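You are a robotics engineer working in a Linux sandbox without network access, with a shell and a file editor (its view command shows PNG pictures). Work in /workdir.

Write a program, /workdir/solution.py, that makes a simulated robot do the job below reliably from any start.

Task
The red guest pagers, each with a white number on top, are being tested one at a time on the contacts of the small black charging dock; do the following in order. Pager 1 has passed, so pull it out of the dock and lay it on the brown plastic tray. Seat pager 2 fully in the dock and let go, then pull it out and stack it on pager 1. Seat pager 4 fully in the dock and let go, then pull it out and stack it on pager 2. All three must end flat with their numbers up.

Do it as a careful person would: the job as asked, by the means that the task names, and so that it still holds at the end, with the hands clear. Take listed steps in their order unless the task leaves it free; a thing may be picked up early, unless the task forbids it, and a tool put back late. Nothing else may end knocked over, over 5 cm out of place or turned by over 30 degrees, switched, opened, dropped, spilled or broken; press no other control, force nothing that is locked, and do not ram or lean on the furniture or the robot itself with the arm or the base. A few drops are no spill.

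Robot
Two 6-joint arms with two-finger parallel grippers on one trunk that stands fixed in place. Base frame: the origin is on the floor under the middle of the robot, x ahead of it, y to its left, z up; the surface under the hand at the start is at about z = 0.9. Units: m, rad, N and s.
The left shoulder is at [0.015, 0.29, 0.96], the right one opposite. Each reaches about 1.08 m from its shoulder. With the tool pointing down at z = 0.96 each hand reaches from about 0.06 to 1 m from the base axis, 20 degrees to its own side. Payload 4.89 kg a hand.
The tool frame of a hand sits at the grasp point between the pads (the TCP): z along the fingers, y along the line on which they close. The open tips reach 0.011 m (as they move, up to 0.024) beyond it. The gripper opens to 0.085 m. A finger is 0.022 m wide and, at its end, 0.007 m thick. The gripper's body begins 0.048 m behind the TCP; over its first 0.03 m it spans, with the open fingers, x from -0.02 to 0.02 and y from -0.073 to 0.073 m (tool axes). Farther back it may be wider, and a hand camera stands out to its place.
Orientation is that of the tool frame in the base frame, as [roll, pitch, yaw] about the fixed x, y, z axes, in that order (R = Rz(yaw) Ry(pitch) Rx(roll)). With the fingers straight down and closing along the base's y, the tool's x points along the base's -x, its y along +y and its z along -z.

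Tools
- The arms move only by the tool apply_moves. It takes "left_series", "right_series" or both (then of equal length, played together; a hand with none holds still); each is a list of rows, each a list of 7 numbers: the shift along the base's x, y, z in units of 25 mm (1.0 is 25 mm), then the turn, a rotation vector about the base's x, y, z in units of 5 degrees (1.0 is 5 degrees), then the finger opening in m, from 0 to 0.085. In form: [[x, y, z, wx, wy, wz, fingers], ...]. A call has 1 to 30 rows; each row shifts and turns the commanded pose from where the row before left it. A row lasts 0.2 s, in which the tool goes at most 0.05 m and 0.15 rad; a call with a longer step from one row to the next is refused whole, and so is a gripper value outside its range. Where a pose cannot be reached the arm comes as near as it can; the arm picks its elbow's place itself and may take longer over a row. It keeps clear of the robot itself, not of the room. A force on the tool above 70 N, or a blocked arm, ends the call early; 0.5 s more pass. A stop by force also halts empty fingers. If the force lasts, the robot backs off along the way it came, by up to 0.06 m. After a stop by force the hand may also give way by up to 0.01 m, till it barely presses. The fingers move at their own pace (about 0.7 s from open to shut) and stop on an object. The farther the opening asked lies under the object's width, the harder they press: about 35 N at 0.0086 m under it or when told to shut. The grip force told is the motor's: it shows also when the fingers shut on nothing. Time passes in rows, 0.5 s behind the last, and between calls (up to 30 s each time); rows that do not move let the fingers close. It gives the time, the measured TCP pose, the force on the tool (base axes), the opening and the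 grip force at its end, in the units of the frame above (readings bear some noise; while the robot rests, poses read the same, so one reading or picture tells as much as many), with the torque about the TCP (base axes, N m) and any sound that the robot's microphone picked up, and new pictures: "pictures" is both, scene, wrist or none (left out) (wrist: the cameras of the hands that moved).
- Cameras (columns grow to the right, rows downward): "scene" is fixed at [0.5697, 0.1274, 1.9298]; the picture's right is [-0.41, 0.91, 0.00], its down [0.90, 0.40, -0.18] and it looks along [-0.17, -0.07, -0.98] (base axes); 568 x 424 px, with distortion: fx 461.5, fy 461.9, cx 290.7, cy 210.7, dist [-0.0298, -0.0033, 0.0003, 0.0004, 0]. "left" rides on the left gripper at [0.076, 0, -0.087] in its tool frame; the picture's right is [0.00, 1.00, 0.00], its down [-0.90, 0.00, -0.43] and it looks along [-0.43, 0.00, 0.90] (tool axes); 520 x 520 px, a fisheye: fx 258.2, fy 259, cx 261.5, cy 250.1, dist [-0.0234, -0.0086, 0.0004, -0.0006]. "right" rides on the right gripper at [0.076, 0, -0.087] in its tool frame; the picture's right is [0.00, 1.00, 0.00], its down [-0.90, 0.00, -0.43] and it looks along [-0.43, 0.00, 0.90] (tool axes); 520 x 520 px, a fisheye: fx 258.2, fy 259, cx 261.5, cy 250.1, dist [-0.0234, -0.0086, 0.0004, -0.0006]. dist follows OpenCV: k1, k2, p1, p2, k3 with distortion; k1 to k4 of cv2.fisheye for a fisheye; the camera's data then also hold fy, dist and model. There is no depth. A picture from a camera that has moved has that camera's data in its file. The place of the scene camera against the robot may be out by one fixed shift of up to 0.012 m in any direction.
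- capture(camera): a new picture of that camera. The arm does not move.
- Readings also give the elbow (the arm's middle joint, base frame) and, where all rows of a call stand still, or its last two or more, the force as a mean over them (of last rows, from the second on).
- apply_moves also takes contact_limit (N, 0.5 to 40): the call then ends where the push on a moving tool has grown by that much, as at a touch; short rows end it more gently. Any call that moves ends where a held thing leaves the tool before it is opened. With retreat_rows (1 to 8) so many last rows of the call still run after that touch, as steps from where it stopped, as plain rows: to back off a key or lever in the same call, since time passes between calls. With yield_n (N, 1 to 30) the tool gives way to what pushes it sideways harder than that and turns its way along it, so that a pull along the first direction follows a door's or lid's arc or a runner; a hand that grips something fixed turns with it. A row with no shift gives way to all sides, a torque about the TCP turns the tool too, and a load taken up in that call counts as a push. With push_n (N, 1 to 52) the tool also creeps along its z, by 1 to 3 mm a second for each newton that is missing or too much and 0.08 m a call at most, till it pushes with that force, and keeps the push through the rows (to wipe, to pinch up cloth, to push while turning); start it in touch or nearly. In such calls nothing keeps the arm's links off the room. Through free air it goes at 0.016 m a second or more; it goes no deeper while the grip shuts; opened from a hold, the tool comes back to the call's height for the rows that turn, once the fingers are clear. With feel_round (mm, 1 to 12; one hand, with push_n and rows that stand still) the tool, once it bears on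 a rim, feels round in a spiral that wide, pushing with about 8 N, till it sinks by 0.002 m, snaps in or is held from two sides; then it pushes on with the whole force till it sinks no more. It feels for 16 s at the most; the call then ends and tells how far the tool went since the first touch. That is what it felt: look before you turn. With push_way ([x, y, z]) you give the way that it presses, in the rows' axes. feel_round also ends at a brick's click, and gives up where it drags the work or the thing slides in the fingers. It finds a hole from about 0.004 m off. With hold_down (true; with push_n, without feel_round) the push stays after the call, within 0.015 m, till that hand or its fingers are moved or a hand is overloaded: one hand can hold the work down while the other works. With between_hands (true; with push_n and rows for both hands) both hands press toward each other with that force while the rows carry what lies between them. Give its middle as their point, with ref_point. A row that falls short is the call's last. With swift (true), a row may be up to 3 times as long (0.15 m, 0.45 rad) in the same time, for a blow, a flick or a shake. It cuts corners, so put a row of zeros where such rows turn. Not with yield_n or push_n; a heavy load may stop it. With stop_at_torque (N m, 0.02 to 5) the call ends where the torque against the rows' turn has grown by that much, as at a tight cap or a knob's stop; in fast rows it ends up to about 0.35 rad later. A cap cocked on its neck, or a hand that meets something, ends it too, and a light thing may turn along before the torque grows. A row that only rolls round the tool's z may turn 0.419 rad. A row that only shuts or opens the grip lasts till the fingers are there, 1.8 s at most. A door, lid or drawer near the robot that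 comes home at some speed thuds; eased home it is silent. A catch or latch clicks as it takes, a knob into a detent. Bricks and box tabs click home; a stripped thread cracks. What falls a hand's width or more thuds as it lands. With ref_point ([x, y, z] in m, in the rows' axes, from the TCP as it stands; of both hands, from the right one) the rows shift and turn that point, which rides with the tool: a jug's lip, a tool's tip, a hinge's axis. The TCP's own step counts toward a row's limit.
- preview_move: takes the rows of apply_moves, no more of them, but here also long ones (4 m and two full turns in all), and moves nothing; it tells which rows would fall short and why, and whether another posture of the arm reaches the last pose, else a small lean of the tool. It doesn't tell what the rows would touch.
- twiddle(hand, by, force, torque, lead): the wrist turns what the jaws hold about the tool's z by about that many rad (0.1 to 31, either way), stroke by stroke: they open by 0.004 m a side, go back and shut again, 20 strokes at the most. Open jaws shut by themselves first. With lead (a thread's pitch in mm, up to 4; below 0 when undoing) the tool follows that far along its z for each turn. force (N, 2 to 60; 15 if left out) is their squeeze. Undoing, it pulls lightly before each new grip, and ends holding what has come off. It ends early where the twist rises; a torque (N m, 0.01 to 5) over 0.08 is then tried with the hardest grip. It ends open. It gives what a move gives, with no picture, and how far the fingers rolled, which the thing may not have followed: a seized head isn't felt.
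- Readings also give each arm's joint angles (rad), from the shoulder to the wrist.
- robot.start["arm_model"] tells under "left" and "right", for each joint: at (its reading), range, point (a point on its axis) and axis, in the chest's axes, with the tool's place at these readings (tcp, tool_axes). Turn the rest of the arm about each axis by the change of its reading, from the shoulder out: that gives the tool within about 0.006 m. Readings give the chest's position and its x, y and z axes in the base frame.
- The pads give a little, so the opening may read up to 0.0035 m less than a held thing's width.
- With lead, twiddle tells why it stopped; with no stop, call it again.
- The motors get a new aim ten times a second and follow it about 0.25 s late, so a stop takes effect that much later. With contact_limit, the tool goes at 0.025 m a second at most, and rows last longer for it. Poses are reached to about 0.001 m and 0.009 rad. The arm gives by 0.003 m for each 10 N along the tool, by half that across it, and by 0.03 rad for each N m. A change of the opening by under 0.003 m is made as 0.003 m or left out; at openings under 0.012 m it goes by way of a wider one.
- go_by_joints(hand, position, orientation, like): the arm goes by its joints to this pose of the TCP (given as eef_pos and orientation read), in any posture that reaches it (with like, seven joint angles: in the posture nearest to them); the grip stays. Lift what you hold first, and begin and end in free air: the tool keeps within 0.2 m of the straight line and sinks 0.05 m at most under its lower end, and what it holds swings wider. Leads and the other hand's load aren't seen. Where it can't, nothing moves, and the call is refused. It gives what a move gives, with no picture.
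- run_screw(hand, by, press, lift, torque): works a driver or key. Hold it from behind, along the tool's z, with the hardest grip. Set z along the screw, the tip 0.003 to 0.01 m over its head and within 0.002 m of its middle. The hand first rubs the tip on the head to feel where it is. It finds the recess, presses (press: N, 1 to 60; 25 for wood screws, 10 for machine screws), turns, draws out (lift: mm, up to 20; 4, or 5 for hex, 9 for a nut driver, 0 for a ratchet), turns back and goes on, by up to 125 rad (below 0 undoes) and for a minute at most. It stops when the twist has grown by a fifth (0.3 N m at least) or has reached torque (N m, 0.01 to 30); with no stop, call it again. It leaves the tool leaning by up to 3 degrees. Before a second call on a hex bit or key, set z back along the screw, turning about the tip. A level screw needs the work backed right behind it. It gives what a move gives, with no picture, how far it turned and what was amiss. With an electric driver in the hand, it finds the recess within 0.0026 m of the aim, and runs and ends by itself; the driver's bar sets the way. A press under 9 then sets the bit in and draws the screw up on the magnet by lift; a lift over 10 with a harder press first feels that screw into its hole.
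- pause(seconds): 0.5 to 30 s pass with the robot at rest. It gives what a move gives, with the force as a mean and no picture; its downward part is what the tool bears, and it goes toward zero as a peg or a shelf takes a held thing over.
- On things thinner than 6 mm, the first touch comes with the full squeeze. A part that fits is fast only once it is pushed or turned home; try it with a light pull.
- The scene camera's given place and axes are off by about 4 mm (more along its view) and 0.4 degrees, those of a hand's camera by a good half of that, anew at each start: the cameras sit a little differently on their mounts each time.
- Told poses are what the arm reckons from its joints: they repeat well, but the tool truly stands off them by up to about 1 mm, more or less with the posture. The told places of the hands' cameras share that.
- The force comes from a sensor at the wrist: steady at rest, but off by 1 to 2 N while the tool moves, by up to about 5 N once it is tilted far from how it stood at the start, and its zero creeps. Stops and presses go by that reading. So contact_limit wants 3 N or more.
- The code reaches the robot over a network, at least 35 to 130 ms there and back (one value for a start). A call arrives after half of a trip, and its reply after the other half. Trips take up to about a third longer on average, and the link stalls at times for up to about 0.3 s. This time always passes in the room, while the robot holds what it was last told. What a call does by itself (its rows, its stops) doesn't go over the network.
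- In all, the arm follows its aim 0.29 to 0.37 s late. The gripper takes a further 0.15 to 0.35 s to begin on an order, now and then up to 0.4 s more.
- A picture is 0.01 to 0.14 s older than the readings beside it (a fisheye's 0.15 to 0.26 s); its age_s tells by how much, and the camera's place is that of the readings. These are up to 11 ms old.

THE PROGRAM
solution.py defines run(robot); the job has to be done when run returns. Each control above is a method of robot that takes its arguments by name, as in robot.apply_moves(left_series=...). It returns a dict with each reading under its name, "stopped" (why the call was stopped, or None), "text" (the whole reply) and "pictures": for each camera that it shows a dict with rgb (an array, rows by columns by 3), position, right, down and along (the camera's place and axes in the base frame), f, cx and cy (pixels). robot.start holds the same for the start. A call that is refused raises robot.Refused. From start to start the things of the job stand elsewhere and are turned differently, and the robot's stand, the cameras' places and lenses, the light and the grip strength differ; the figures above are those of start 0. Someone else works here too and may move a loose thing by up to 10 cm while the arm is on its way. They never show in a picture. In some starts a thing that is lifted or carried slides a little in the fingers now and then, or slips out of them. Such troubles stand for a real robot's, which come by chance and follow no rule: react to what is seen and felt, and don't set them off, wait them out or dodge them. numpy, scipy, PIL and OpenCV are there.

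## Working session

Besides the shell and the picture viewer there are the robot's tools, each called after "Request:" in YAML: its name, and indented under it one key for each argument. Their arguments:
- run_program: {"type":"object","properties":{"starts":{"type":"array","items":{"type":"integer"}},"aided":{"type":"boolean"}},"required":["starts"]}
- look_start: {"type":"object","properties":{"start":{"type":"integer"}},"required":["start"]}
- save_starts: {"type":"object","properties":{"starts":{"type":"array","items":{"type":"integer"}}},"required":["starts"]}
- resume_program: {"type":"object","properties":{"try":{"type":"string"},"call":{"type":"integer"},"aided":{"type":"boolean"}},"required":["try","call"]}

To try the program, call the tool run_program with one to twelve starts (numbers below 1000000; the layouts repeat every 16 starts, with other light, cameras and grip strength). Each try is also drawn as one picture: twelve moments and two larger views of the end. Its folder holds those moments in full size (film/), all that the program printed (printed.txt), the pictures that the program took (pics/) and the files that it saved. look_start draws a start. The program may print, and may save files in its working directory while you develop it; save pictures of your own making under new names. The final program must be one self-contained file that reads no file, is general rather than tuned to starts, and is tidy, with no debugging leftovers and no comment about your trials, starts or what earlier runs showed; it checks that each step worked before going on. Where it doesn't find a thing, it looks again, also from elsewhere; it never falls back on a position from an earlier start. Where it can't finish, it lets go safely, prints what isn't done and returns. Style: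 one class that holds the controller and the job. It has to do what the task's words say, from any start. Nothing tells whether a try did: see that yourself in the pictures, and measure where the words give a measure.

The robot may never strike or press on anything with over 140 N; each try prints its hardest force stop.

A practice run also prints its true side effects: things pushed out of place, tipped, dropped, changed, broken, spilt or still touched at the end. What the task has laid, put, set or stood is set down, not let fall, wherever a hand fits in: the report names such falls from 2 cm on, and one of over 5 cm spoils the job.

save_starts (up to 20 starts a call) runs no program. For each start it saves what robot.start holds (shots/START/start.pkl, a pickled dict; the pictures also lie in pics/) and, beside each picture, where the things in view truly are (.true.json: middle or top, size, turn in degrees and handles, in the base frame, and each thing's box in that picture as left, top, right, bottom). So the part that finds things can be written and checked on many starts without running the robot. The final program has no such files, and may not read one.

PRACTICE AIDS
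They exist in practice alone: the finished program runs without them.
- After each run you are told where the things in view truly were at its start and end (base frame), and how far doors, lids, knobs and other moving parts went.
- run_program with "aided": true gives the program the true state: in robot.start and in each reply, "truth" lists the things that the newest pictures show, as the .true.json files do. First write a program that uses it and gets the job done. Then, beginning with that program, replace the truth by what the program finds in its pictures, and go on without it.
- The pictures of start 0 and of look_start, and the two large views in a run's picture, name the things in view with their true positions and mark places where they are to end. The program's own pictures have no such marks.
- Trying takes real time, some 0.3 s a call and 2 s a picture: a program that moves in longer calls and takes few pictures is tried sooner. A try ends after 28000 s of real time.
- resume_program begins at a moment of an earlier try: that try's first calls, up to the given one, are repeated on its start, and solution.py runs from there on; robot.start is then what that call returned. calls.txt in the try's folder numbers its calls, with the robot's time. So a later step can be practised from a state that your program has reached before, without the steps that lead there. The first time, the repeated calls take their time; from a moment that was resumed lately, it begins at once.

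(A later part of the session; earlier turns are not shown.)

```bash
    def stroke_outline(self, view, number, pose):
        points, ways = STROKES[number]
        pixels = self.project(view, place(pose, points))
        along = self.project(view, place(pose, points + 1e-4 * np.cross([0, 0, 1], ways))) - pixels
        normals = along[:, ::-1] * [-1, 1] / (np.linalg.norm(along, axis=1, keepdims=True) + 1e-12)
        return place(pose, points), pixels, normals

    def profiles(self, image, pixels, normals, offsets):
        line = pixels[:, None] + offsets[None, :, None] * normals[:, None]
        beside = normals[:, None, ::-1] * [1, -1]
        values = sum(self.sample(image, line + k * beside) for k in (-1, 0, 1)) / 3
        return cv2.GaussianBlur(values, (7, 1), 1.0)

    @staticmethod
    def peak_offset(slope, index, offsets):
        index = np.clip(index, 1, slope.shape[1] - 2)
        a, b, c = (slope[np.arange(len(index)), index + k] for k in (-1, 0, 1))
        return offsets[index] + np.clip(0.25 * (a - c) / np.minimum(a - 2 * b + c, -1e-6), -.5, .5)

    def falling_edges(self, image, pixels, normals, reach):
        """How far out along each normal the image falls most steeply."""
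        offsets = np.arange(-reach - 1.5, reach + 1.6, 0.5)
        values = self.profiles(image, pixels, normals, offsets)
        slope = values[:, :-4] - values[:, 4:]
        return self.peak_offset(slope, slope.argmax(1), offsets[2:-2]), slope.max(1) > 12

    def outer_edges(self, view, pixels, normals, reach):
        """The outermost change of colour around red; a glossy rim mirrors what is beside it."""
        offsets = np.arange(-reach - 7, reach + 2.1, 0.5)
        values = self.profiles(view.rgb, pixels, normals, offsets)
        red = values @ np.float32([1, -2, 1])
        slope = np.linalg.norm(values[:, :-2] - values[:, 2:], axis=2)
        near = np.abs(offsets[1:-1]) <= reach
        peaks = (slope >= np.roll(slope, 1, 1)) & (slope > np.roll(slope, -1, 1)) & near
        peaks &= slope > np.maximum(6, 0.45 * (slope * near).max(1, keepdims=True))
        last = slope.shape[1] - 1 - peaks[:, ::-1].argmax(1)
        red_inside = red[:, offsets <= 0].max(1) > np.maximum(red[:, -1] + 15, 35)
        return self.peak_offset(slope, last, offsets[1:-1]), peaks.any(1) & red_inside

    def cover(self, view, poses):
        """A mask of the picture that is 1 on the pagers at these poses."""
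        mask = np.zeros(view.red.shape, np.float32)
        for pose in poses:
            if (pose[:3, 3] - view.eye) @ view.axes[:, 2] > 0.04:
                pixels = self.outline(view, PAGER_SHAPE, pose, 40)[1]
                cv2.fillPoly(mask, [np.int32(np.round(pixels))], 1)
        return mask

    @staticmethod
    def faces(view, pose):
        to_eye = view.eye - place(pose, [0, 0, THICK / 2])
        return to_eye @ pose[:3, 2] > 0.3 * np.linalg.norm(to_eye)

    def fit(self, views, pose, free, reaches, number=None, others=(), dock=False):
        """Draws a pager or the dock onto its edges; gives the pose and the share that is met."""
        masks = [self.cover(view, others) for view in views]
        share = 0.0
        for reach in reaches:
            rows, gaps, spans, rim, judged = [], [], [], [], 0
            for view, mask in zip(views, masks):
                span = np.clip(reach * view.focal[0] / np.linalg.norm(pose[:3, 3] - view.eye), 2, 45)
                points, pixels, normals = self.outline(view, DOCK_SHAPE if dock else PAGER_SHAPE, pose)
                if dock or span > 4.5:
                    image = -view.rgb[..., 1] if dock else view.red
                    gap, found = self.falling_edges(image, pixels, normals, span)
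                else:
                    gap, found = self.outer_edges(view, pixels, normals, span)
                shown = self.sample(mask, pixels + 2 * normals) < 0.5
                if not view.holding or apart(pose, view.tool) > 0.05:
                    shown &= self.visible(view, points)
                judged += max(shown.sum(), 0.45 * len(shown))
                parts = [(points, pixels, normals, gap, found & shown, True)]
                if number and self.faces(view, pose):
                    points, pixels, normals = self.stroke_outline(view, number, pose)
                    gap, found = self.falling_edges(-view.red, pixels, normals, min(span, 6))
                    parts.append((points, pixels, normals, gap, found, False))
                for points, pixels, normals, gap, used, is_rim in parts:
                    arms = points - pose[:3, 3]
                    nudged = points + 1e-5 * np.array([e + 0 * arms for e in np.eye(3)]
                                                      + [np.cross(e, arms) for e in np.eye(3)])
                    slopes = np.sum((self.project(view, nudged) - pixels) * normals, -1) / 1e-5
                    rows.append(slopes[free].T[used])
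                    gaps.append(gap[used])
                    spans.append(np.full(used.sum(), span))
                    rim.append(np.full(used.sum(), is_rim))
            rows, gaps, spans, rim = (np.concatenate(a) for a in (rows, gaps, spans, rim))
            if len(gaps) < 25:
                return pose, 0.0
            damping = np.diag(np.array([1e4] * 3 + [30 + 3e4 * reach] * 3)[free])
            step = np.zeros(6)
            for narrowing in (1, 2, 3, 5, 5):
                weights = 1 / (1 + ((gaps - rows @ step[free]) * narrowing / spans) ** 2)
                step[free] = np.linalg.solve(rows.T * weights @ rows + damping, rows.T * weights @ gaps)
            share = np.sum(rim & (np.abs(gaps - rows @ step[free]) < 1.2)) / judged
            pose = shift(*pose[:3, 3] + step[:3]) @ turn(*step[3:]) @ shift(*-pose[:3, 3]) @ pose
            if min(np.linalg.norm(pose[:3, 3] - view.eye) for view in views) < 0.07:
                return pose, 0.0
        return pose, share

    def stroke_match(self, view, number, pose):
        """From -1 to 1: how much of a number's outline has white inside and red outside."""
        if not self.faces(view, pose):
            return 0.0
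        points, ways = STROKES[number]
        outside, inside = (self.sample(view.red, self.project(view, place(pose, points + k * ways)))
                           for k in (0.0018, -0.0018))
        return np.mean(np.clip((outside - inside) / (0.3 * np.maximum(outside, inside) + 12), -1, 1))

    def read_number(self, views, pose):
        """The number on a pager, or None; the pose turned to suit it; and how well it matches."""
        turned = [pose @ flip @ quarter for flip in (np.eye(4), turn(x=np.pi)) for quarter in QUARTERS]
        matches = sorted((max(self.stroke_match(view, number, t) for view in views), number, k)
                         for number in DIGITS for k, t in enumerate(turned))
        match, number, k = matches[-1]
        rival = max(m for m, other, _ in matches if other != number)
        if match > 0.55 and match > rival + 0.15:
            return number, turned[k], match
        return None, pose, 0.0

    # ---- Finding things

    def red_patches(self, view, others=()):
        """Rough level poses of the red patches that the given pagers don't explain."""
        grid = cv2.resize(GRID, None, fx=2, fy=2)
        z = self.level + 0.7 * THICK
        rgb, shown = self.from_above(view, grid, z)
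        pixels = self.project(view, np.dstack([grid, np.full(shown.shape, z)]))
        explained = self.sample(cv2.dilate(self.cover(view, others), np.ones((5, 5))), pixels) > 0.5
        red = rgb @ np.float32([1, -2, 1])
        mask = np.uint8(shown & ~explained & (red > 30) & (red > 0.3 * rgb[..., 0]))
        mask = cv2.morphologyEx(mask, cv2.MORPH_CLOSE, np.ones((3, 3)))
        patches = []
        for contour in cv2.findContours(mask, cv2.RETR_EXTERNAL, cv2.CHAIN_APPROX_NONE)[0]:
            points = np.float32(grid[contour[:, 0, 1], contour[:, 0, 0]])
            (x, y), size, degrees = cv2.minAreaRect(points)
            if 0.05 < max(size) < 0.2 and min(size) > 0.018:
                patches.append(flat(x, y, self.level + THICK / 2, np.radians(degrees)))
        return patches

    def scan(self, views):
        """All pagers that far views show: their poses, numbers if legible, and dark surrounds."""
        sightings = []
        for view in views:
            for patch in self.red_patches(view):
                pose, share = max((self.fit([view], patch @ turn(z=a), ON_PLANE, (.015, .008, .004, .002))
                                   for a in (0, np.pi / 4)), key=lambda result: result[1])
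                pose = pose if share > 0.5 else patch
                number, pose, match = self.read_number([view], pose)
                ring = place(pose, np.vstack([place(q, [(0.047, y, 0.01) for y in (-.02, 0, .02)])
                                              for q in QUARTERS]))
                dark = np.mean(self.sample(view.rgb, self.project(view, ring)).max(-1) < 85)
                sightings.append(SimpleNamespace(pose=pose, share=share, number=number, match=match,
                                                 dark=dark * (share > 0.5)))
        found = []
        while sightings:
            best = max(sightings, key=lambda s: s.share)
            same = [s for s in sightings if apart(s.pose, best.pose) < 0.05]
            sightings = [s for s in sightings if apart(s.pose, best.pose) >= 0.05]
            legible = max(same, key=lambda s: s.match)
            found.append(SimpleNamespace(pose=best.pose, share=best.share, number=legible.number,
                                         match=legible.match, dark=max(s.dark for s in same)))
        return found

    def find_tray(self, views):
        """Lays the tray's rectangle over what the views show as brown; False if there is too little."""
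        brown, bare = np.zeros((2, *GRID.shape[:2]), bool)
        for view in views:
            rgb, shown = self.from_above(view, GRID, self.level + TRAY_HIGH / 2)
            r, g, b = np.moveaxis(rgb, -1, 0)
            brown |= shown & (r > 70) & (r - b > 0.36 * r) & (g - b > 0.25 * (r - b))
            bare |= shown & (r > 80) & (np.abs(r - b) < 0.22 * r)
        evidence = np.float32(np.where(brown, 1, np.where(bare, -1, -0.1)))
        offsets = np.moveaxis(np.mgrid[-34:35, -34:35] * CELL, 0, -1)
        best = (0.3, None)
        for yaw in np.radians(np.arange(0, 180, 2)):
            within = TRAY_OUTER / 2 - np.abs(offsets @ turn(z=yaw)[:2, :2])
            kernel = np.float32(np.clip(within / CELL + 0.5, 0, 1).prod(-1))
            score = cv2.filter2D(evidence, -1, kernel / kernel.sum(), borderType=cv2.BORDER_CONSTANT)
            cell = np.unravel_index(score.argmax(), score.shape)
            if score[cell] > best[0]:
                best = (score[cell], flat(*GRID[cell], self.level + TRAY_FLOOR, yaw))
        if best[1] is not None:
            self.tray = best[1]
        return best[1] is not None

    def on_tray(self, pose, margin):
        """Whether a pager's footprint lies on the tray's floor."""
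        corners = place(np.linalg.inv(self.tray) @ pose, PAGER_POINTS)[:, :2]
        return np.all(np.abs(corners) <= TRAY_INNER / 2 - margin)

    def stroke_seeds(self, view, number, near):
        """Level poses at which the picture resembles the number."""
        grid = near[:2, 3] + np.moveaxis(np.mgrid[-100:101, -100:101] / 1000, 0, -1)
        seeds = []
        for z in self.level + THICK * np.array([1, 1.7, 2.4, 3.1]):
            red = np.clip(self.from_above(view, grid, z)[0] @ np.float32([1, -2, 1]), 0, 90)
            for yaw in np.radians(np.arange(0, 360, 10)):
                stencil = np.full((45, 45), 255, np.uint8)
                cv2.fillPoly(stencil, [np.int32(16 * (22 + np.array(o) @ turn(z=-yaw)[:2, :2][:, ::-1]))
                                       for o in DIGITS[number]], 0, cv2.LINE_AA, 4)
                score = cv2.matchTemplate(red, np.float32(stencil), cv2.TM_CCOEFF_NORMED)
                i, j = np.unravel_index(score.argmax(), score.shape)
                seeds.append((score[i, j], flat(*grid[i + 22, j + 22], z - THICK / 2, yaw)))
        return [pose for score, pose in sorted(seeds, key=lambda s: -s[0])[:4] if score > 0.45]

    def refine(self, views, pose, others, number=None, reaches=(0.012, 0.007)):
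        """Fits a pager from a rough pose and reads it; the score grows with both."""
        pose, share = self.fit(views, pose, LEVEL, reaches, number, others)
        pose, share = self.fit(views, pose, ANY_WAY, (*reaches, .004, .002, .0015), number, others)
        number, pose, match = self.read_number(views, pose) if share > 0.3 else (None, pose, 0.0)
        if number:
            pose, share = self.fit(views, pose, ANY_WAY, (.002, .0015, .001), number, others)
            match = max(self.stroke_match(view, number, pose) for view in views)
        lowest = place(pose, PAGER_SHAPE)[:, 2].min() - self.level
        share *= -0.008 < lowest < 3.5 * THICK
        return SimpleNamespace(pose=pose, number=number, share=share, score=share + match * (share > 0))

    def recognise(self, views, near, wanted):
        """The pager that close views show around a place, however it lies; None if there is none."""
        others = self.other_pagers(wanted)
        patches = [p for p in self.red_patches(views[-1], others) if apart(p, near) < 0.07]
        results = []

        def seeds():
            yield near, None, (0.006, 0.004)
            for patch in patches:
                yield patch, None, (0.012, 0.007)
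            for view in views[::-1]:
                for pose in self.stroke_seeds(view, wanted, near):
                    yield self.fit([view], pose, ON_PLANE, (.003, .002), wanted)[0], wanted, (.008, .006)
            for patch, yaw in product(patches, np.radians(np.arange(0, 180, 30))):
                centre = shift(*patch[:2, 3], self.level + WIDE / 2)
                yield centre @ turn(z=yaw) @ turn(x=np.pi / 2), None, (0.02, 0.014, 0.007)

        for pose, number, reaches in seeds():
            result = self.refine(views, pose, others, number, reaches)
            if result.share > 0.45 and apart(result.pose, near) < 0.1:
                results.append(result)
                if result.share > (0.7 if result.number else 0.9):
                    break
        best = max(results, key=lambda result: result.score, default=None)
        if best is None and patches:
            return SimpleNamespace(pose=patches[0], number=None, share=0.0, score=0.0)
        if best is not None:
            best.pose = self.rested(views, best.pose, best.number, others)
        return best

    def rested(self, views, pose, number, others):
        """The pose made exact if the pager lies flat on the counter, tray, dock or a stack."""
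        if abs(pose[2, 2]) < np.cos(np.radians(6)):
            return pose
        upright = pose if pose[2, 2] > 0 else pose @ turn(x=np.pi)
        level, _ = self.fit(views, flat(*pose[:3, 3], yaw_of(upright)), LEVEL, (.002, .0015, .001),
                            number, others)
        floor = self.level + THICK / 2
        if self.dock is not None and np.linalg.norm((level - self.dock)[:2, 3]) < 0.01:
            floor += DOCK_FLOOR
        elif self.on_tray(level, -0.012):
            floor += TRAY_FLOOR
        z = floor + THICK * max(0, round((level[2, 3] - floor) / THICK))
        if abs(level[2, 3] - z) < 0.0035:
            ray = level[:3, 3] - np.mean([view.eye for view in views], 0)
            level[:3, 3] += ray * (z - level[2, 3]) / ray[2]
        return level if pose[2, 2] > 0 else level @ turn(x=np.pi)

    def other_pagers(self, number):
        return [pose for other, pose in self.pagers.items() if other not in (number, self.held)]

    def lamp_lit(self, view):
        spots = np.array(list(product((-0.001, 0, 0.001), (-0.001, 0, 0.001), (0,))))
        lamp, twin = (np.median(self.sample(view.rgb[..., 0], self.project(view, place(self.dock, p + spots))))
                      for p in DOCK_LAMPS)
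        return lamp > 150 and lamp > 1.6 * twin

    # ---- What is in the way

    def carve(self, view):
        """Counts for each voxel the views that see it, and those that see something light through it."""
        cells = GRID[::2, ::2]
        points = np.array([np.dstack([cells, np.full(cells.shape[:2], self.level + z)]) for z in LAYERS])
        shown = self.visible(view, points)
        bright = self.sample(view.rgb.max(-1), self.project(view, points))
        if shown[0].any():
            limit = np.clip(0.5 * np.median(bright[0][shown[0]]), 55, 90)
            self.views_of_voxel += shown
            self.views_through_voxel += shown & (bright > limit)

    def clutter(self):
        """Heights over the counter of the dark things that stand on it."""
        solid = self.views_through_voxel < 0.3 * self.views_of_voxel
        heights = (solid * (LAYERS[:, None, None] + 0.005)).max(0) * solid[:2].any(0)
        heights = cv2.morphologyEx(heights, cv2.MORPH_OPEN, np.ones((3, 3)))
        heights = np.kron(heights, np.ones((2, 2)))
        heights[np.linalg.norm(GRID - self.dock[:2, 3], axis=-1) < 0.1] = 0
        return heights

    def terrain(self, without=None):
        """Two maps of heights in the base frame: the job's own things, and the clutter."""
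        known = np.full(GRID.shape[:2], self.level)
        boxes = [(self.dock, DOCK_WIDE, DOCK_WIDE, DOCK_HIGH),
                 (self.tray @ shift(z=TRAY_HIGH / 2 - TRAY_FLOOR), *TRAY_OUTER, TRAY_HIGH)]
        boxes += [(pose, WIDE, WIDE, THICK) for pose in self.other_pagers(without) + self.patches]
        for pose, *size in boxes:
            steps = [np.linspace(-s / 2, s / 2, int(s / 0.003) + 2) for s in size]
            points = place(pose, np.stack(np.meshgrid(*steps), -1).reshape(-1, 3))
            np.maximum.at(known, self.cells(points), points[:, 2])
        return known, self.level + self.clutter() * (known == self.level)

    @staticmethod
    def cells(points):
        index = np.round((points[..., :2] - GRID[0, 0]) / CELL).astype(int)
        return tuple(np.moveaxis(np.clip(index, 0, np.array(GRID.shape[:2]) - 1), -1, 0))

    def depth_in(self, heights, points):
        return np.max(heights[self.cells(points)] - points[..., 2])

    # ---- What an arm can reach

    def arm_geometry(self, hand):
        model = self.robot.start["arm_model"][hand]
        point, axis = np.array(model["point"]), np.array(model["axis"])

        def across(a, b):
            return np.linalg.norm(np.cross(point[b] - point[a], axis[1]))

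        return SimpleNamespace(
            base=point[0] + self.robot.start["chest position"], length=across(1, 3) + across(3, 4),
            offset=abs((point[5] - point[0]) @ axis[1]), link=across(4, 5),
            hand=abs((model["tcp"] - point[5]) @ axis[6]))

    def reach(self, hand, tool):
        """The length of arm left over at a pose (below 0: out of reach), and the wrist's joints."""
        arm = self.arms[hand]
        wrist = tool[:3, 3] - arm.hand * tool[:3, 2]
        way = wrist - arm.base
        distance = np.hypot(way[0], way[1])
        if distance < 2 * arm.offset:
            return -1.0, None
        heading = np.arctan2(way[1], way[0]) + SIDE[hand] * np.arcsin(arm.offset / distance)
        normal = np.array([-np.sin(heading), np.cos(heading), 0])
        link = np.cross(tool[:3, 2], normal)
        if np.linalg.norm(link) < 0.5:
            return -1.0, None
        link /= np.linalg.norm(link)
        if link @ tool[:3, 0] > np.cos(np.radians(30)) or abs(swing_and_yaw(tool)[2]) > 2.9:
            return -1.0, None
        forearm_end = wrist - arm.link * link + SIDE[hand] * arm.offset * normal
        return arm.length - np.linalg.norm(forearm_end - arm.base), np.array([wrist, forearm_end])

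    def pose_cost(self, hand, tool, terrain):
        """Infinite out of reach; else it grows near the end of the reach and near other things."""
        spare, joints = self.reach(hand, tool)
        if spare < 0.004:
            return np.inf
        points = np.vstack([place(tool, HAND_POINTS), joints - [0, 0, 0.075]])
        known, clutter = (max(0, self.depth_in(heights, points)) for heights in terrain)
        return 150 * max(0, 0.02 - spare) + 2500 * known + 200 * clutter

    # ---- Moving

    def tool(self, hand=None):
        hand = hand or self.hand
        pose = shift(*self.reading[f"{hand}_eef_pos"])
        pose[:3, :3] = Rotation.from_euler("xyz", self.reading[f"{hand}_orientation"]).as_matrix()
        return pose

    def move(self, poses, hand=None, step=0.03, touch=None):
        """Goes straight from pose to pose; False if the arm was stopped or fell short."""
        hand = hand or self.hand
        rows, last = [], self.aim[hand]
        for pose in poses:
            way = pose[:3, 3] - last[:3, 3]
            spin = Rotation.from_matrix(pose[:3, :3] @ last[:3, :3].T).as_rotvec()
            count = int(max(np.linalg.norm(way) / step, np.linalg.norm(spin) / 0.13)) + 1
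            rows += [[*way / count / 0.025, *np.degrees(spin) / count / 5, self.fingers[hand]]] * count
            last = pose
        rows += [[0] * 6 + [self.fingers[hand]]] * (0 if touch else 2)
        limit = {"contact_limit": touch} if touch else {}
        for k in range(0, len(rows), 30):
            self.reading = self.robot.apply_moves(**{f"{hand}_series": rows[k:k + 30]}, **limit)
            if self.reading["stopped"]:
                break
        tool = self.tool(hand)
        arrived = not self.reading["stopped"] and apart(tool, last) < 0.004 \
            and angle_between(tool, last) < 0.04
        self.aim[hand] = last if arrived else tool
        return arrived

    def set_fingers(self, opening):
        self.fingers[self.hand] = opening
        self.reading = self.robot.apply_moves(**{f"{self.hand}_series": [[0] * 6 + [opening]] * 2})

    def holds(self):
        return abs(self.reading[f"{self.hand}_opening"] - WIDE) < 0.005 \
            and self.reading[f"{self.hand}_grasp_force"] > 8

    def route(self, start, end, terrain):
        """The corners of a short way that avoids tall things and, with a load, all things."""
        heights = np.maximum(*terrain) - self.level
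        tall = distance_transform_edt(terrain[1] < self.level + 0.055) * CELL
        cost = 1 + 60 * np.clip((0.11 - tall) / 0.04, 0, 2)
        if self.held is not None:
            low = distance_transform_edt(heights < TRAY_HIGH + 0.004) * CELL
            cost += 5 * np.clip((0.07 - low) / 0.025, 0, 1)
            cost += 5 * np.clip(distance_transform_edt(~self.counter) * CELL / 0.03, 0, 2)
        lower, upper = np.minimum(start, end) - 0.12, np.maximum(start, end) + [0.01, 0.12]
        nodes = [p for p in product(*[np.arange(a, b, 0.03) for a, b in zip(lower, upper)])
                 if self.reach(self.hand, pointing_down(*p, self.level + 0.1))[0] > 0.01]
        nodes = np.array([start, end] + nodes)
        ways = nodes[None] - nodes[:, None]
        legs = sum(cost[self.cells(nodes[:, None] + t * ways)] for t in (np.arange(20) + 0.5) / 20)
        lengths = np.linalg.norm(ways, axis=-1)
        legs = lengths * legs / 20 + 0.02 * (lengths > 0)
        total = legs[0][:, None] + legs + legs[1][None]
        first, second = np.unravel_index(total.argmin(), total.shape)
        return nodes[[0, first, second, 1]]

    def travel(self, goal):
        """Takes the working hand to a pose: round tall things and just over low ones."""
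        start, terrain = self.aim[self.hand], self.terrain()
        corners = self.route(start[:2, 3], goal[:2, 3], terrain)
        run = np.r_[0, np.cumsum(np.linalg.norm(np.diff(corners, axis=0), axis=1) + 1e-6)]
        angles = swing_and_yaw(start), swing_and_yaw(goal)
        step = 0.035 if self.held is None else 0.025
        count = int(max(run[-1] / (0.9 * step), np.linalg.norm(angles[1] - angles[0]) / 0.12)) + 1
        body = HAND_POINTS
        if self.held is not None:
            body = np.vstack([body, place(np.linalg.inv(self.grasp), PAGER_POINTS)])
        heights = maximum_filter(np.maximum(*terrain), 5)
        poses, needed = [], []
        for t in np.linspace(0, 1, count + 1):
            lean_x, lean_y, yaw = angles[0] + t * (angles[1] - angles[0])
            x, y = (np.interp(t * run[-1], run, c) for c in corners.T)
            z = start[2, 3] + t * (goal[2, 3] - start[2, 3])
            poses.append(shift(x, y, z) @ turn(lean_x, lean_y) @ pointing_down(0, 0, 0, yaw))
            needed.append(z + self.depth_in(heights, place(poses[-1], body)) + CLEAR - 0.002)
        for pose, z in zip(poses, maximum_filter1d(needed, 3)):
            while pose[2, 3] < z and self.reach(self.hand, shift(z=0.002) @ pose)[0] > 0.003:
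                pose[2, 3] += 0.002
        if poses[0][2, 3] < start[2, 3] + 0.001:
            poses.pop(0)
        if poses[-1][2, 3] < goal[2, 3] + 0.01:
            return self.move(poses[:-1] + [goal], step=step)
        return self.move(poses, step=step) and self.move([goal], touch=6)

    def back_off(self, distance):
        """Draws the tool back along its fingers, as far as the arm reaches."""
        tool = self.aim[self.hand]
        while distance > 0.01 and self.reach(self.hand, tool @ shift(z=-distance))[0] < 0.002:
            distance -= 0.004
        return self.move([tool @ shift(z=-distance)], step=0.015)

    def lookout(self, hand):
        return pointing_down(0.47, 0.18 * SIDE[hand], self.level + 0.32)

    def park(self, hand):
        """Takes a hand up and out to its own side, clear of the work and of the scene camera's view."""
        if hand == self.hand:
            self.travel(self.lookout(hand))
            self.hand = None
        x, y, _ = self.aim[hand][:3, 3]
        self.move([pointing_down(x, y, self.level + 0.34),
                   pointing_down(0.3, 0.55 * SIDE[hand], self.level + 0.4)], hand, step=0.045)

    def use(self, hand):
        """Makes this the working hand, with the other one parked."""
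        if hand == self.hand:
            return
        if self.hand:
            self.park(self.hand)
        self.hand = hand
        self.move([self.lookout(hand)], step=0.045)
        if self.dock is not None:
            self.dock = self.dock_by_hand.get(hand, self.dock)
            if hand not in self.dock_by_hand:
                self.measure_dock()

    # ---- Looking around

    def survey(self):
        """Looks over the counter from one place after another; yields the pagers seen so far."""
        if self.hand:
            self.park(self.hand)
        views = [self.look("scene")]
        self.carve(views[0])
        for hand in HANDS[::-1]:
            self.use(hand)
            for x, y in ((0.0, 0.0), (0.1, -0.12 * SIDE[hand])):
                self.move([shift(x, y, -x) @ self.lookout(hand)])
                views.append(self.look())
                self.find_tray(views)
                yield self.scan(views)

    def first_look(self):
        """Finds the dock by the pager in it, the tray and the other pagers."""
        for camera, picture in self.robot.start["pictures"].items():
            view = self.make_view(camera, picture)
            if camera in HANDS:
                self.carve(view)
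        for hand in HANDS:
            self.park(hand)
        for found in self.survey():
            found = [pager for pager in found if pager.share > 0.5]
            docked = max(found, key=lambda pager: pager.dark, default=None)
            if self.tray is not None and docked and docked.dark > 0.6 and len(found) > len(TO_TEST):
                break
        else:
            if self.tray is None or not docked or docked.dark < 0.4:
                raise RuntimeError("the dock or the tray is nowhere to be seen")
        x, y = docked.pose[:2, 3]
        yaw = (yaw_of(docked.pose) + np.pi / 4) % (np.pi / 2) - np.pi / 4
        self.dock = flat(x, y, self.level + DOCK_HIGH / 2, yaw)
        self.note([pager for pager in found if pager is not docked])
        self.pagers[PASSED] = flat(x, y, self.level + DOCK_FLOOR + THICK / 2, yaw)
        self.read_close.add(PASSED)
        places = np.array([pose[:3, 3] for pose in [self.tray] + [pager.pose for pager in found]])
        self.counter = cv2.fillConvexPoly(np.zeros(GRID.shape[:2], np.uint8), cv2.convexHull(
            np.int32(self.cells(places)[::-1]).T.copy()), 1) > 0

    def note(self, found):
        """Remembers what far views show, but for pagers known to be there already."""
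        self.patches = []
        for pager in sorted(found, key=lambda pager: pager.match):
            if any(np.linalg.norm((pose - pager.pose)[:2, 3]) < 0.04 for pose in self.pagers.values()):
                continue
            if pager.number and pager.number not in self.read_close:
                self.pagers[pager.number] = pager.pose
            else:
                self.patches.append(pager.pose)

    def measure_dock(self):
        """Fits the dock from close by; its known height sets the camera right along its view."""
        for back, up in ((0.04, 0.085), (0.08, 0.11), (0.0, 0.07), (0.12, 0.09), (0.16, 0.12)):
            tool = pointing_down(self.dock[0, 3] - back, self.dock[1, 3], self.level + up)
            if self.reach(self.hand, tool)[0] < 0.006:
                continue
            self.travel(tool)
            view = self.look()
            pose, _ = self.fit([view], self.dock, ON_PLANE, (0.02, 0.012, 0.006), dock=True)
            pose, share = self.fit([view], pose, LEVEL, (0.004, 0.002, 0.0015, 0.001), dock=True)
            error = (self.level + DOCK_HIGH / 2 - pose[2, 3]) / view.axes[2, 2]
            if share > 0.55 and abs(error) < 0.03:
                self.sight[self.hand] += error
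                view.eye += error * view.axes[:, 2]
                self.dock = self.dock_by_hand[self.hand] = shift(*error * view.axes[:, 2]) @ pose
                self.lamp_works |= self.lamp_lit(view)
                return
        raise RuntimeError("the dock can't be made out from close by")

    def viewpoint(self, near, views):
        """A hand and a pose from which to look at a place, away from the earlier views."""
        terrain = self.terrain()
        x, y, z = near[:3, 3]
        best = (np.inf, None, None)
        for hand, yaw, beyond, up in product(HANDS, np.radians(np.arange(-135, 136, 45)),
                                             (0.045, 0.0, -0.04), (0.065, 0.1, 0.14)):
            if hand == self.hand and not views and abs(yaw) < 0.1:
                yaw = (yaw_of(near) + np.pi / 4) % (np.pi / 2) - np.pi / 4
            tool = pointing_down(x, y, z + up, yaw) @ shift(x=-beyond)
            eye = place(tool, CAMERA)
            cost = self.pose_cost(hand, shift(z=-0.015) @ tool, terrain) + 12 * (hand != self.hand) \
                + abs(yaw) + 40 * up + 30 * abs(beyond - 0.045) * (len(views) < 2) \
                + sum(150 * max(0, 0.1 - np.linalg.norm((eye - view.eye)[:2])) for view in views)
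            if cost < best[0] and self.reach(hand, tool)[0] > 0.004:
                best = (cost, hand, tool)
        return best[1:]

    def examine(self, near, wanted):
        """Looks closely at a place until the pager there is read; True if it is the wanted one."""
        views, result = [], None
        for _ in range(5):
            hand, tool = self.viewpoint(near, views)
            if hand is None:
                break
            self.use(hand)
            self.travel(tool)
            views.append(self.look())
            result = self.recognise(views[-3:], near, wanted)
            if len(views) > 1 and (result is None or result.share < 0.6):
                result = self.recognise(views[-1:], near, wanted)
            if result is None:
                break
            unmoved = result.share > 0.7 and apart(result.pose, near) < 0.012 and result.pose[2, 2] > 0.99
            if not result.number and unmoved and wanted in self.read_close \
                    and apart(self.pagers.get(wanted, np.eye(4)), result.pose) < 0.012:
                result.number = wanted
            near = result.pose
            if result.number and result.share > 0.55 and (tilt_of(near) < 1e-3 or len(views) > 1):
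                break
        self.patches = [pose for pose in self.patches if apart(pose, near) > 0.05]
        if wanted in self.pagers and apart(self.pagers[wanted], near) < 0.11:
            del self.pagers[wanted]
            self.read_close.discard(wanted)
        if result is not None and result.number:
            self.pagers[result.number] = result.pose
            self.read_close.add(result.number)
        elif result is not None and result.share > 0.75 and abs(result.pose[2, 2]) > 0.9:
            self.pagers[wanted] = result.pose @ turn(x=np.pi * (result.pose[2, 2] > 0))
        if wanted not in self.pagers and views:
            for patch in self.red_patches(views[-1], self.other_pagers(wanted) + self.patches):
                if 0.05 < apart(patch, near) < 0.25:
                    self.patches.insert(0, patch)
        return wanted in self.pagers

    def find(self, number):
        """Fixes a pager's pose: where it was last, at other red patches, then after a new survey."""
        if number in self.pagers and self.examine(self.pagers[number], number):
            return
        surveys = self.survey()
        while True:
            for _ in range(6):
                near = self.pagers.get(number, self.patches[0] if self.patches else None)
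                if near is not None and self.examine(near, number):
                    return
            found = next(surveys, None)
            if found is None:
                raise RuntimeError(f"pager {number} is nowhere to be seen")
            self.pagers = {n: pose for n, pose in self.pagers.items() if n in self.set_down}
            self.read_close &= self.set_down
            self.note(found)

    # ---- Choosing grasps and places

    @staticmethod
    def grasp_pose(quarter, lean, depth, along):
        """The tool in a pager's frame, its lowest fingertip corner that deep below the nearer face."""
        face = np.sign(np.cos(lean))
        tip = TIP_SHUT * abs(np.cos(lean)) + FINGER * abs(np.sin(lean))
        return quarter @ shift(along, 0, face * (THICK / 2 - depth + tip)) @ turn(y=np.pi + lean)

    def best_goal(self, hand, grasp, goals, terrain):
        """The cheapest of the goals (cost, pager's pose) for a pager held like this."""
        best = (np.inf, None)
        for cost, goal in sorted(goals, key=lambda goal: goal[0]):
            if cost >= best[0]:
                break
            tool = goal @ grasp
            cost += self.pose_cost(hand, tool, terrain) + abs(swing_and_yaw(tool)[2]) \
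                + 6 * tilt_of(tool @ turn(y=np.pi))
            if cost < best[0]:
                cost += self.pose_cost(hand, shift(z=HOVER) @ tool, terrain)
                best = min(best, (cost, goal), key=lambda option: option[0])
        return best

    def plan(self, number, goals, leans):
        """The cheapest hand and grasp for taking a pager to one of the goals."""
        pager, terrain = self.pagers[number], self.terrain(number)
        at_dock = min(apart(pose, self.dock) for pose in (pager, goals[0][1])) < 0.04
        options = []
        for hand, quarter, lean, along in product(HANDS, QUARTERS, np.radians(leans), (0, -.016, .016)):
            for depth in (SHALLOW,) if at_dock and len(leans) < 9 else (DEEP, SHALLOW):
                grasp = self.grasp_pose(quarter, lean, depth, along)
                tool = pager @ grasp
                if tool[2, 2] > -0.5:
                    continue
                cost = self.pose_cost(hand, tool, terrain) + 4 * (hand != self.hand) + 250 * abs(along) \
                    + self.pose_cost(hand, tool @ shift(z=-HOVER), terrain) + 20 * abs(np.sin(lean)) \
                    + abs(swing_and_yaw(tool)[2]) + 6 * tilt_of(tool @ turn(y=np.pi)) \
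                    + (2 + 20 * abs(np.sin(lean))) * (depth == SHALLOW)
                options.append((cost, hand, grasp))
        best = SimpleNamespace(cost=np.inf, hand=self.hand, grasp=None)
        for cost, hand, grasp in sorted(options, key=lambda option: option[0]):
            if cost >= best.cost:
                break
            cost += self.best_goal(hand, grasp, goals, terrain)[0]
            if cost < best.cost:
                best = SimpleNamespace(cost=cost, hand=hand, grasp=grasp)
        return best

    def dock_goals(self):
        seated = self.dock @ shift(z=DOCK_FLOOR + (THICK - DOCK_HIGH) / 2)
        return [(0, seated @ quarter) for quarter in QUARTERS]

    def tray_goals(self):
        """Places on the tray, the middle first, and those at which one hand reaches a full stack."""
        goals = []
        for u, v in product(np.arange(-3, 4) * 0.02, np.arange(-1, 2) * 0.015):
            pose = self.tray @ shift(u, v, THICK / 2)
            top = pointing_down(*pose[:2, 3], pose[2, 3] + len(TO_TEST) * THICK + 2 * HOVER)
            spare = max(min(self.reach(hand, tool)[0] for tool in
                            (top, pointing_down(*self.dock[:2, 3], self.level + 0.075))) for hand in HANDS)
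            if all(np.linalg.norm((pose - other)[:2, 3]) > 0.1 for other in self.other_pagers(PASSED)):
                cost = 40 * abs(u) + 120 * abs(v) + 300 * np.clip(0.012 - spare, 0, 0.03)
                goals += [(cost, pose @ quarter) for quarter in QUARTERS]
        return goals

    def stack_goals(self, below):
        return [(0, self.pagers[below] @ shift(z=THICK) @ quarter) for quarter in QUARTERS]

    def spare_goals(self, number):
        """Free places on the counter that both hands reach; a pager on its face goes on edge first."""
        pager = self.pagers[number]
        room = distance_transform_edt(np.maximum(*self.terrain(number)) < self.level + 0.003) * CELL
        room = np.minimum(room, 0.04 + distance_transform_edt(self.counter) * CELL)
        spots = sorted((15 * np.linalg.norm(spot - pager[:2, 3]) + 200 * max(0, 0.1 - r), *spot)
                       for spot, r in zip(GRID[::6, ::6].reshape(-1, 2), room[::6, ::6].ravel())
                       if r > 0.06 and all(self.reach(hand, pointing_down(*spot, self.level + 0.1))[0] > 0.02
                                           for hand in HANDS))
        rests = [shift(z=THICK / 2)]
        if pager[2, 2] < -0.5:
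            rests = [shift(z=WIDE / 2) @ turn(x=np.pi / 2) @ quarter for quarter in QUARTERS]
        return [(cost, flat(x, y, self.level, yaw) @ rest) for cost, x, y in spots[:3]
                for yaw in np.radians(np.arange(0, 360, 30)) for rest in rests]

    # ---- Taking and putting

    def check_grasp(self, view):
        """Measures how the pager sits in the fingers; False if it isn't seen there."""
        expected = view.tool @ np.linalg.inv(self.grasp)
        others = [pose for pose in self.other_pagers(self.held) if apart(pose, expected) < 0.2]
        number = self.read_number([view], expected)[0]
        for reaches in ((0.004,), (0.012, 0.007)):
            result = self.refine([view], expected, others, self.held if number == self.held else None, reaches)
            if result.share > 0.6:
                break
        else:
            return False
        pose = min((result.pose @ flip @ quarter for flip in (np.eye(4), turn(x=np.pi)) for quarter in QUARTERS),
                   key=lambda pose: angle_between(pose, expected))
        axis = view.tool[:3, 1]
        pitch = Rotation.from_matrix(pose[:3, :3] @ expected[:3, :3].T).as_rotvec() @ axis
        pitch *= abs(pitch) > np.radians(4)
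        pose[:3, :3] = (turn(*pitch * axis) @ expected)[:3, :3]
        self.grasp = np.linalg.inv(pose) @ view.tool
        return True

    def take(self, number, grasp):
        """Grips a pager and lifts it; False if it has moved or isn't held afterwards."""
        pager = self.pagers[number]
        if not self.travel(pager @ grasp @ shift(z=-HOVER)):
            return False
        result = self.recognise([self.look()], pager, number)
        if result is None or result.number not in (None, number):
            return False
        if result.share > 0.6:
            seen = min((result.pose @ flip @ quarter for flip in (np.eye(4), turn(x=np.pi))
                        for quarter in QUARTERS), key=lambda pose: angle_between(pose, pager))
            if apart(seen, pager) > 0.008 or angle_between(seen, pager) > 0.15:
                self.pagers[number] = seen
                return False
            if tilt_of(pager) < 1e-3 and tilt_of(seen) < 1e-3:
                pager = self.pagers[number] = seen
        tool = pager @ grasp
        self.move([tool @ shift(z=-0.014), tool], step=0.005, touch=5)
        if apart(self.tool(), tool) < 0.004:
            self.set_fingers(SHUT)
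            if self.holds():
                self.held, self.grasp = number, grasp
                self.set_down.discard(number)
                if self.check_grasp(self.look()) and apart(self.grasp, grasp) < 0.008:
                    lift = max(CLEAR, self.level + DOCK_HIGH + CLEAR - place(pager, PAGER_POINTS)[:, 2].min())
                    self.move([shift(z=lift) @ tool], step=0.01)
                    return self.still_held()
        self.let_go()
        return False

    def still_held(self):
        """Keeps track of the held pager; if it has fallen, clears the hand and forgets how it lies."""
        pager = self.pagers[self.held] = self.tool() @ np.linalg.inv(self.grasp)
        if self.holds():
            return True
        print(f"Pager {self.held} slipped out of the fingers.")
        self.pagers[self.held] = flat(*pager[:2, 3], self.level + THICK / 2, yaw_of(pager))
        self.read_close.discard(self.held)
        self.held = None
        self.back_off(0.03)
        self.set_fingers(OPEN)
        return False

    def let_go(self):
        self.held = None
        self.set_fingers(OPEN)
        self.back_off(0.045)

    def carry(self, goal):
        """Carries the held pager to a pose of its own; False if it fell or didn't get there."""
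        self.travel(goal @ self.grasp)
        return self.still_held() and apart(self.pagers[self.held], goal) < 0.006

    def put(self, goal, over):
        """Lowers the held pager onto its goal by touch and lets go; False if it doesn't get there."""
        for _ in range(3):
            if not self.carry(shift(z=over) @ goal):
                return False
            grasp = self.grasp
            self.check_grasp(self.look())
            if self.reach(self.hand, shift(z=over) @ goal @ self.grasp)[0] < 0.002:
                self.grasp = grasp
            tool = goal @ self.grasp
            self.move([shift(z=over - 0.002) @ tool], step=0.01)
            for force in (5, 9):
                if self.holds():
                    self.move([shift(z=-0.008) @ tool], step=0.004, touch=force)
                if self.tool()[2, 3] < tool[2, 3] + 0.004:
                    break
            if not self.still_held():
                return False
            if self.tool()[2, 3] < tool[2, 3] + 0.006:
                self.pagers[self.held] = goal
                self.set_down.add(self.held)
                self.let_go()
                return True
            self.move([shift(z=over) @ tool], step=0.01)
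        return False

    def put_aside(self):
        """Lays the held pager on a free place, or else lowers it where it is."""
        number = self.held
        goal = self.best_goal(self.hand, self.grasp, self.spare_goals(number), self.terrain())[1]
        if goal is None or not self.put(goal, CLEAR):
            if self.held is not None:
                self.move([shift(z=-0.15) @ self.aim[self.hand]], step=0.005, touch=5)
                if self.still_held():
                    self.let_go()
        self.set_down.discard(number)
        self.read_close.discard(number)

    def fetch(self, number, goals):
        """Takes a pager such that it can go to a goal; lays it aside first where that isn't possible."""
        leans = (0, -5, 5, -10, 10)
        if number in self.pagers and self.pagers[number][2, 2] > 0.9 and goals():
            self.use(self.plan(number, goals(), leans).hand)
        self.find(number)
        plan = self.plan(number, goals(), leans) if goals() else None
        if plan is None or plan.cost > 30:
            spare = self.spare_goals(number)
            detour = self.plan(number, spare, [a for a in range(-180, 180, 10) if not 60 < abs(a) < 120]) \
                if spare else None
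            if detour and detour.cost + 12 < (plan.cost if plan else np.inf):
                self.use(detour.hand)
                if self.take(number, detour.grasp):
                    self.put_aside()
                return False
        if plan is None or plan.grasp is None:
            raise RuntimeError(f"no hand can take pager {number} where it has to go")
        self.use(plan.hand)
        return self.take(number, plan.grasp)

    def deliver(self, goals, over):
        goal = self.best_goal(self.hand, self.grasp, goals, self.terrain())[1]
        return goal is not None and self.put(goal, over)

    def halt_before(self, goals):
        """Carries the pager to where the hand's camera looks down on a goal beside it."""
        terrain, options = self.terrain(), []
        for cost, goal in goals:
            tool = goal @ self.grasp
            ahead = tool[:3, 0] * [1, 1, 0] / np.linalg.norm(tool[:2, 0])
            halt = shift(*-0.09 * ahead) @ goal
            halt[2, 3] = max(goal[2, 3], self.level + DOCK_HIGH + THICK / 2) + CLEAR
            cost += self.best_goal(self.hand, self.grasp, [(0, goal)], terrain)[0] \
                + self.pose_cost(self.hand, halt @ self.grasp, terrain) \
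                + 12 * apart(halt, self.pagers[self.held]) + 15 * (halt[0, 3] < goal[0, 3] - 0.04)
            options.append((cost, halt))
        cost, halt = min(options, key=lambda option: option[0], default=(np.inf, None))
        return cost < np.inf and self.carry(halt)

    # ---- The job

    def is_seated(self, number):
        """Looks whether the pager lies flat on the dock's floor, and whether the lamp agrees."""
        seated = self.dock_goals()[0][1]
        tool = pointing_down(*seated[:2, 3], seated[2, 3] + 0.0215 + HOVER, yaw_of(self.dock))
        if angle_between(self.aim[self.hand], tool) > 0.3:
            self.travel(tool)
        self.robot.pause(seconds=1.0)
        view = self.look()
        result = self.recognise([view], self.pagers[number], number)
        if result is None or result.share < 0.5 or result.number not in (None, number):
            return False
        self.pagers[number] = result.pose
        if self.lamp_works:
            return self.lamp_lit(view) and apart(result.pose, seated) < 0.009
        return abs(result.pose[2, 3] - seated[2, 3]) < 0.003 and apart(result.pose, seated) < 0.007

    def seat(self, number):
        for _ in range(14):
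            if self.fetch(number, self.dock_goals):
                if self.deliver(self.dock_goals(), DOCK_HIGH - DOCK_FLOOR + CLEAR) and self.is_seated(number):
                    return
                if self.held is not None:
                    self.put_aside()
        raise RuntimeError(f"pager {number} doesn't go into the dock")

    def in_place(self, number, below):
        """Whether a pager was set down, number up, on the tray or squarely on the one below."""
        if number not in self.set_down or number not in self.pagers or tilt_of(self.pagers[number]) > 0.1:
            return False
        pager = self.pagers[number]
        if below is None:
            return self.on_tray(pager, -0.004) and abs(pager[2, 3] - self.tray[2, 3] - THICK / 2) < 0.005
        way = (pager - self.pagers[below])[:3, 3]
        return np.linalg.norm(way[:2]) < 0.009 and abs(way[2] - THICK) < 0.005

    def look_at_tray(self):
        if not self.find_tray([self.look(camera) for camera in (*HANDS, "scene")]):
            print("The tray isn't in view.")
            return False
        return True

    def lay_on_tray(self, number):
        for _ in range(3):
            tray = self.tray
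            if not self.halt_before(self.tray_goals()) or not self.look_at_tray():
                return False
            if apart(tray, self.tray) < 0.03:
                return self.deliver(self.tray_goals(), DOCK_HIGH - TRAY_FLOOR + CLEAR) and self.look_at_tray()
        return False

    def lay_on_stack(self, lower):
        """Looks at the stack's top from beside it, then lays the held pager on it."""
        below = lower[-1]
        for _ in range(3):
            if not self.halt_before(self.stack_goals(below)):
                return False
            top = self.pagers[below]
            pagers, self.pagers = self.pagers, {n: p for n, p in self.pagers.items() if n not in lower}
            result = self.recognise([self.look()], top, below)
            self.pagers = pagers
            if result is None or result.share < 0.6 or result.number not in (None, below) \
                    or tilt_of(result.pose) > 0.1 or abs(result.pose[2, 3] - top[2, 3]) > 0.005:
                self.read_close.discard(below)
                return False
            moved = apart(result.pose, top) > 0.012
            for number in lower if moved else lower[-1:]:
                self.pagers[number] = shift(z=self.pagers[number][2, 3] - top[2, 3]) @ result.pose
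            if not moved:
                return self.deliver(self.stack_goals(below), CLEAR)
            self.look_at_tray()
        return False

    def stack(self, numbers):
        """Builds or mends the stack of these pagers, the first on the tray."""
        for _ in range(16):
            k = next((k for k, number in enumerate(numbers)
                      if not self.in_place(number, numbers[k - 1] if k else None)), None)
            if k is None:
                return
            number, lower = numbers[k], numbers[:k]
            covering = [n for n in numbers[k + 1:] if n in self.set_down and n in self.pagers
                        and number in self.pagers and apart(self.pagers[n], self.pagers[number]) < 0.06]
            if covering:
                if self.fetch(covering[-1], lambda: self.spare_goals(covering[-1])):
                    self.put_aside()
                continue
            if not self.fetch(number, (lambda: self.stack_goals(lower[-1])) if lower else self.tray_goals):
                continue
            if self.lay_on_stack(lower) if lower else self.lay_on_tray(number):
                self.find(number)
            elif self.held is not None:
                self.put_aside()
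                if lower:
                    self.find(lower[-1])
                self.look_at_tray()
        raise RuntimeError(f"pager {numbers[-1]} doesn't stay in its place on the tray")

    def run(self):
        stacked = [PASSED]
        steps = [(f"lay pager {PASSED} on the tray", self.stack, list(stacked))]
        for number in TO_TEST:
            stacked.append(number)
            steps += [(f"seat pager {number} in the dock", self.seat, number),
                      (f"stack pager {number} on pager {stacked[-2]}", self.stack, list(stacked))]
        try:
            self.first_look()
            self.measure_dock()
            while steps:
                text, action, argument = steps[0]
                action(argument)
                print(f"Done: {text}.")
                steps.pop(0)
        except (RuntimeError, self.robot.Refused) as trouble:
            print(f"Stopped, because {trouble}. Not done: {'; '.join(step[0] for step in steps)}.")
            if self.held is not None:
                self.put_aside()
        if self.hand and self.dock is not None:
            self.park(self.hand)


def run(robot):
    PagerJob(robot).run()
E
cat > tmp/off.py <<'E'
import sys; sys.path.insert(0,'.'); sys.path.insert(0,'tmp')
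import pickle, json, glob, time, numpy as np, cv2
import job as J
from job import *
class Fake:
    def __init__(s,start): s.start=start
def mk(i):
    s=pickle.load(open(f'shots/{i}/start.pkl','rb')); j=PagerJob(Fake(s))
    views={c:j.make_view(c,p) for c,p in s['pictures'].items()}
    T=[t for c in views for t in json.load(open(f'shots/{i}/pics/000_{c}.true.json'))['things']]
    return j,views,T
def dview(j,d,holding=False):
    h=d['cam']
    if h!='scene':
        j.reading=dict(j.reading); j.reading[h+'_eef_pos']=d['pose'][0]; j.reading[h+'_orientation']=Rotation.from_matrix(d['pose'][1]).as_euler('xyz'); j.hand=h
    v=j.make_view(h,d['pic']); v.holding=holding; return v
def truths(T):
    dock=np.array([t for t in T if t['name']=='pager dock'][0]['top']); tr=[t for t in T if t['name']=='order tray' and 'top' in t][0]
    p5=dock+[-.148,.16,.002]; ps={tuple(t['centre']):t for t in T if t['name']=='guest pager' and t['centre'][2]<.915 and np.linalg.norm(t['centre']-p5)>.01}
    ps=sorted(ps.values(),key=lambda t:t['centre'][0])
    P={1:flat(*dock[:2],.921,np.pi/2),5:flat(*p5,np.pi/2),2:flat(*ps[0]['centre'],np.radians(ps[0]['yaw'])),4:flat(*ps[1]['centre'],np.radians(ps[1]['yaw']))}
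    return flat(*dock[:2],.9125),flat(*tr['top'][:2],.904,np.radians(tr['yaw'])),P
E
cat > tmp/t_far.py <<'E'
from off import *
for i in [int(a) for a in sys.argv[1:]] or range(16):
    j,views,T=mk(i); dock,tray,P=truths(T); t0=time.time()
    ok=j.find_tray(list(views.values())); t1=time.time()
    dy=(np.degrees(yaw_of(j.tray)-yaw_of(tray))+90)%180-90
    out=[]
    for f in j.scan(list(views.values())):
        n=min(P,key=lambda n:apart(P[n],f.pose)); e=np.linalg.norm((P[n]-f.pose)[:2,3])
        out.append(f"{n if e<.03 else 'X'+str(f.pose[:2,3].round(2))}>{f.number} e{e*1000:.0f} s{f.share:.1f} m{f.match:.1f} d{f.dark:.1f}")
    print(i,f'tray {apart(j.tray,tray)*1000:.0f}mm {dy:.0f}d |',' | '.join(sorted(out)),f'{t1-t0:.1f} {time.time()-t1:.1f}s')
E
python3 tmp/t_far.py
```

```text
0 tray 4mm -1d | 1>None e7 s0.7 m0.0 d0.8 | 2>2 e1 s1.0 m1.0 d0.1 | 4>4 e1 s1.0 m0.9 d0.0 | 5>5 e2 s1.0 m1.0 d0.4 0.2 0.2s
1 tray 2mm 0d | 1>1 e3 s0.7 m0.7 d1.0 | 2>2 e3 s1.0 m0.9 d0.0 | 4>4 e1 s1.0 m1.0 d0.4 | 5>5 e3 s1.0 m1.0 d0.0 0.2 0.2s
2 tray 1mm -2d | 1>None e13 s0.8 m0.0 d0.8 | 2>2 e1 s1.0 m1.0 d0.0 | 4>4 e12 s1.0 m0.7 d0.3 | 5>5 e12 s1.0 m0.9 d0.1 0.2 0.2s
3 tray 7mm -1d | 1>1 e9 s0.6 m0.6 d0.6 | 2>2 e6 s1.0 m1.0 d0.0 | 4>4 e6 s1.0 m1.0 d0.0 | 5>5 e7 s1.0 m1.0 d0.2 0.2 0.2s
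4 tray 4mm 2d | 1>None e4 s0.5 m0.0 d0.2 | 2>2 e13 s1.0 m1.0 d0.0 | 4>None e4 s1.0 m0.0 d0.0 | 5>None e3 s1.0 m0.0 d0.2 0.2 0.2s
5 tray 0mm 0d | 1>None e18 s0.9 m0.0 d0.5 | 2>2 e4 s1.0 m1.0 d0.1 | 4>4 e8 s1.0 m0.9 d0.0 | 5>5 e2 s1.0 m0.7 d0.0 0.2 0.2s
6 tray 4mm -1d | 1>None e2 s0.7 m0.0 d1.0 | 2>2 e5 s1.0 m1.0 d0.2 | 4>4 e5 s1.0 m0.9 d0.1 | 5>5 e3 s0.8 m0.9 d0.0 0.2 0.2s
7 tray 4mm 1d | 1>None e16 s0.6 m0.0 d0.8 | 2>2 e8 s1.0 m1.0 d0.0 | 4>4 e1 s1.0 m0.9 d0.2 | 5>5 e1 s1.0 m0.9 d0.2 0.2 0.2s
8 tray 9mm 1d | 1>None e16 s0.9 m0.0 d0.5 | 2>2 e13 s1.0 m1.0 d0.0 | 4>4 e13 s1.0 m0.8 d0.0 | 5>5 e14 s1.0 m0.9 d0.0 0.2 0.2s
9 tray 2mm -1d | 1>None e6 s0.9 m0.0 d1.0 | 2>2 e6 s1.0 m1.0 d0.2 | 4>4 e6 s1.0 m1.0 d0.2 | 5>5 e6 s1.0 m1.0 d0.1 0.2 0.2s
10 tray 8mm -1d | 1>1 e6 s0.8 m0.6 d0.9 | 2>2 e10 s1.0 m1.0 d0.1 | 4>4 e7 s1.0 m0.8 d0.0 | 5>5 e1 s1.0 m0.8 d0.7 0.2 0.2s
11 tray 7mm 0d | 1>None e8 s0.7 m0.0 d0.7 | 2>2 e12 s1.0 m1.0 d0.0 | 4>4 e11 s1.0 m1.0 d0.0 | 5>5 e11 s1.0 m1.0 d0.0 0.2 0.2s
12 tray 2mm 0d | 1>None e6 s0.7 m0.0 d0.5 | 2>2 e5 s1.0 m1.0 d0.0 | 4>4 e5 s1.0 m0.8 d0.0 | 5>5 e6 s1.0 m0.9 d0.1 0.2 0.2s
13 tray 3mm 0d | 1>None e4 s0.6 m0.0 d0.6 | 2>2 e4 s1.0 m1.0 d0.2 | 4>4 e4 s1.0 m0.9 d0.0 | 5>5 e4 s1.0 m1.0 d0.0 0.2 0.2s
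14 tray 4mm 3d | 1>None e9 s0.7 m0.0 d0.7 | 2>2 e5 s1.0 m0.9 d0.0 | 4>4 e5 s1.0 m1.0 d0.0 | 5>5 e6 s1.0 m0.9 d0.0 0.2 0.2s
15 tray 5mm 2d | 1>None e11 s1.0 m0.0 d1.0 | 2>2 e5 s1.0 m0.8 d0.0 | 4>4 e3 s1.0 m0.7 d0.0 | 5>5 e7 s1.0 m0.9 d0.0 0.2 0.2s
```

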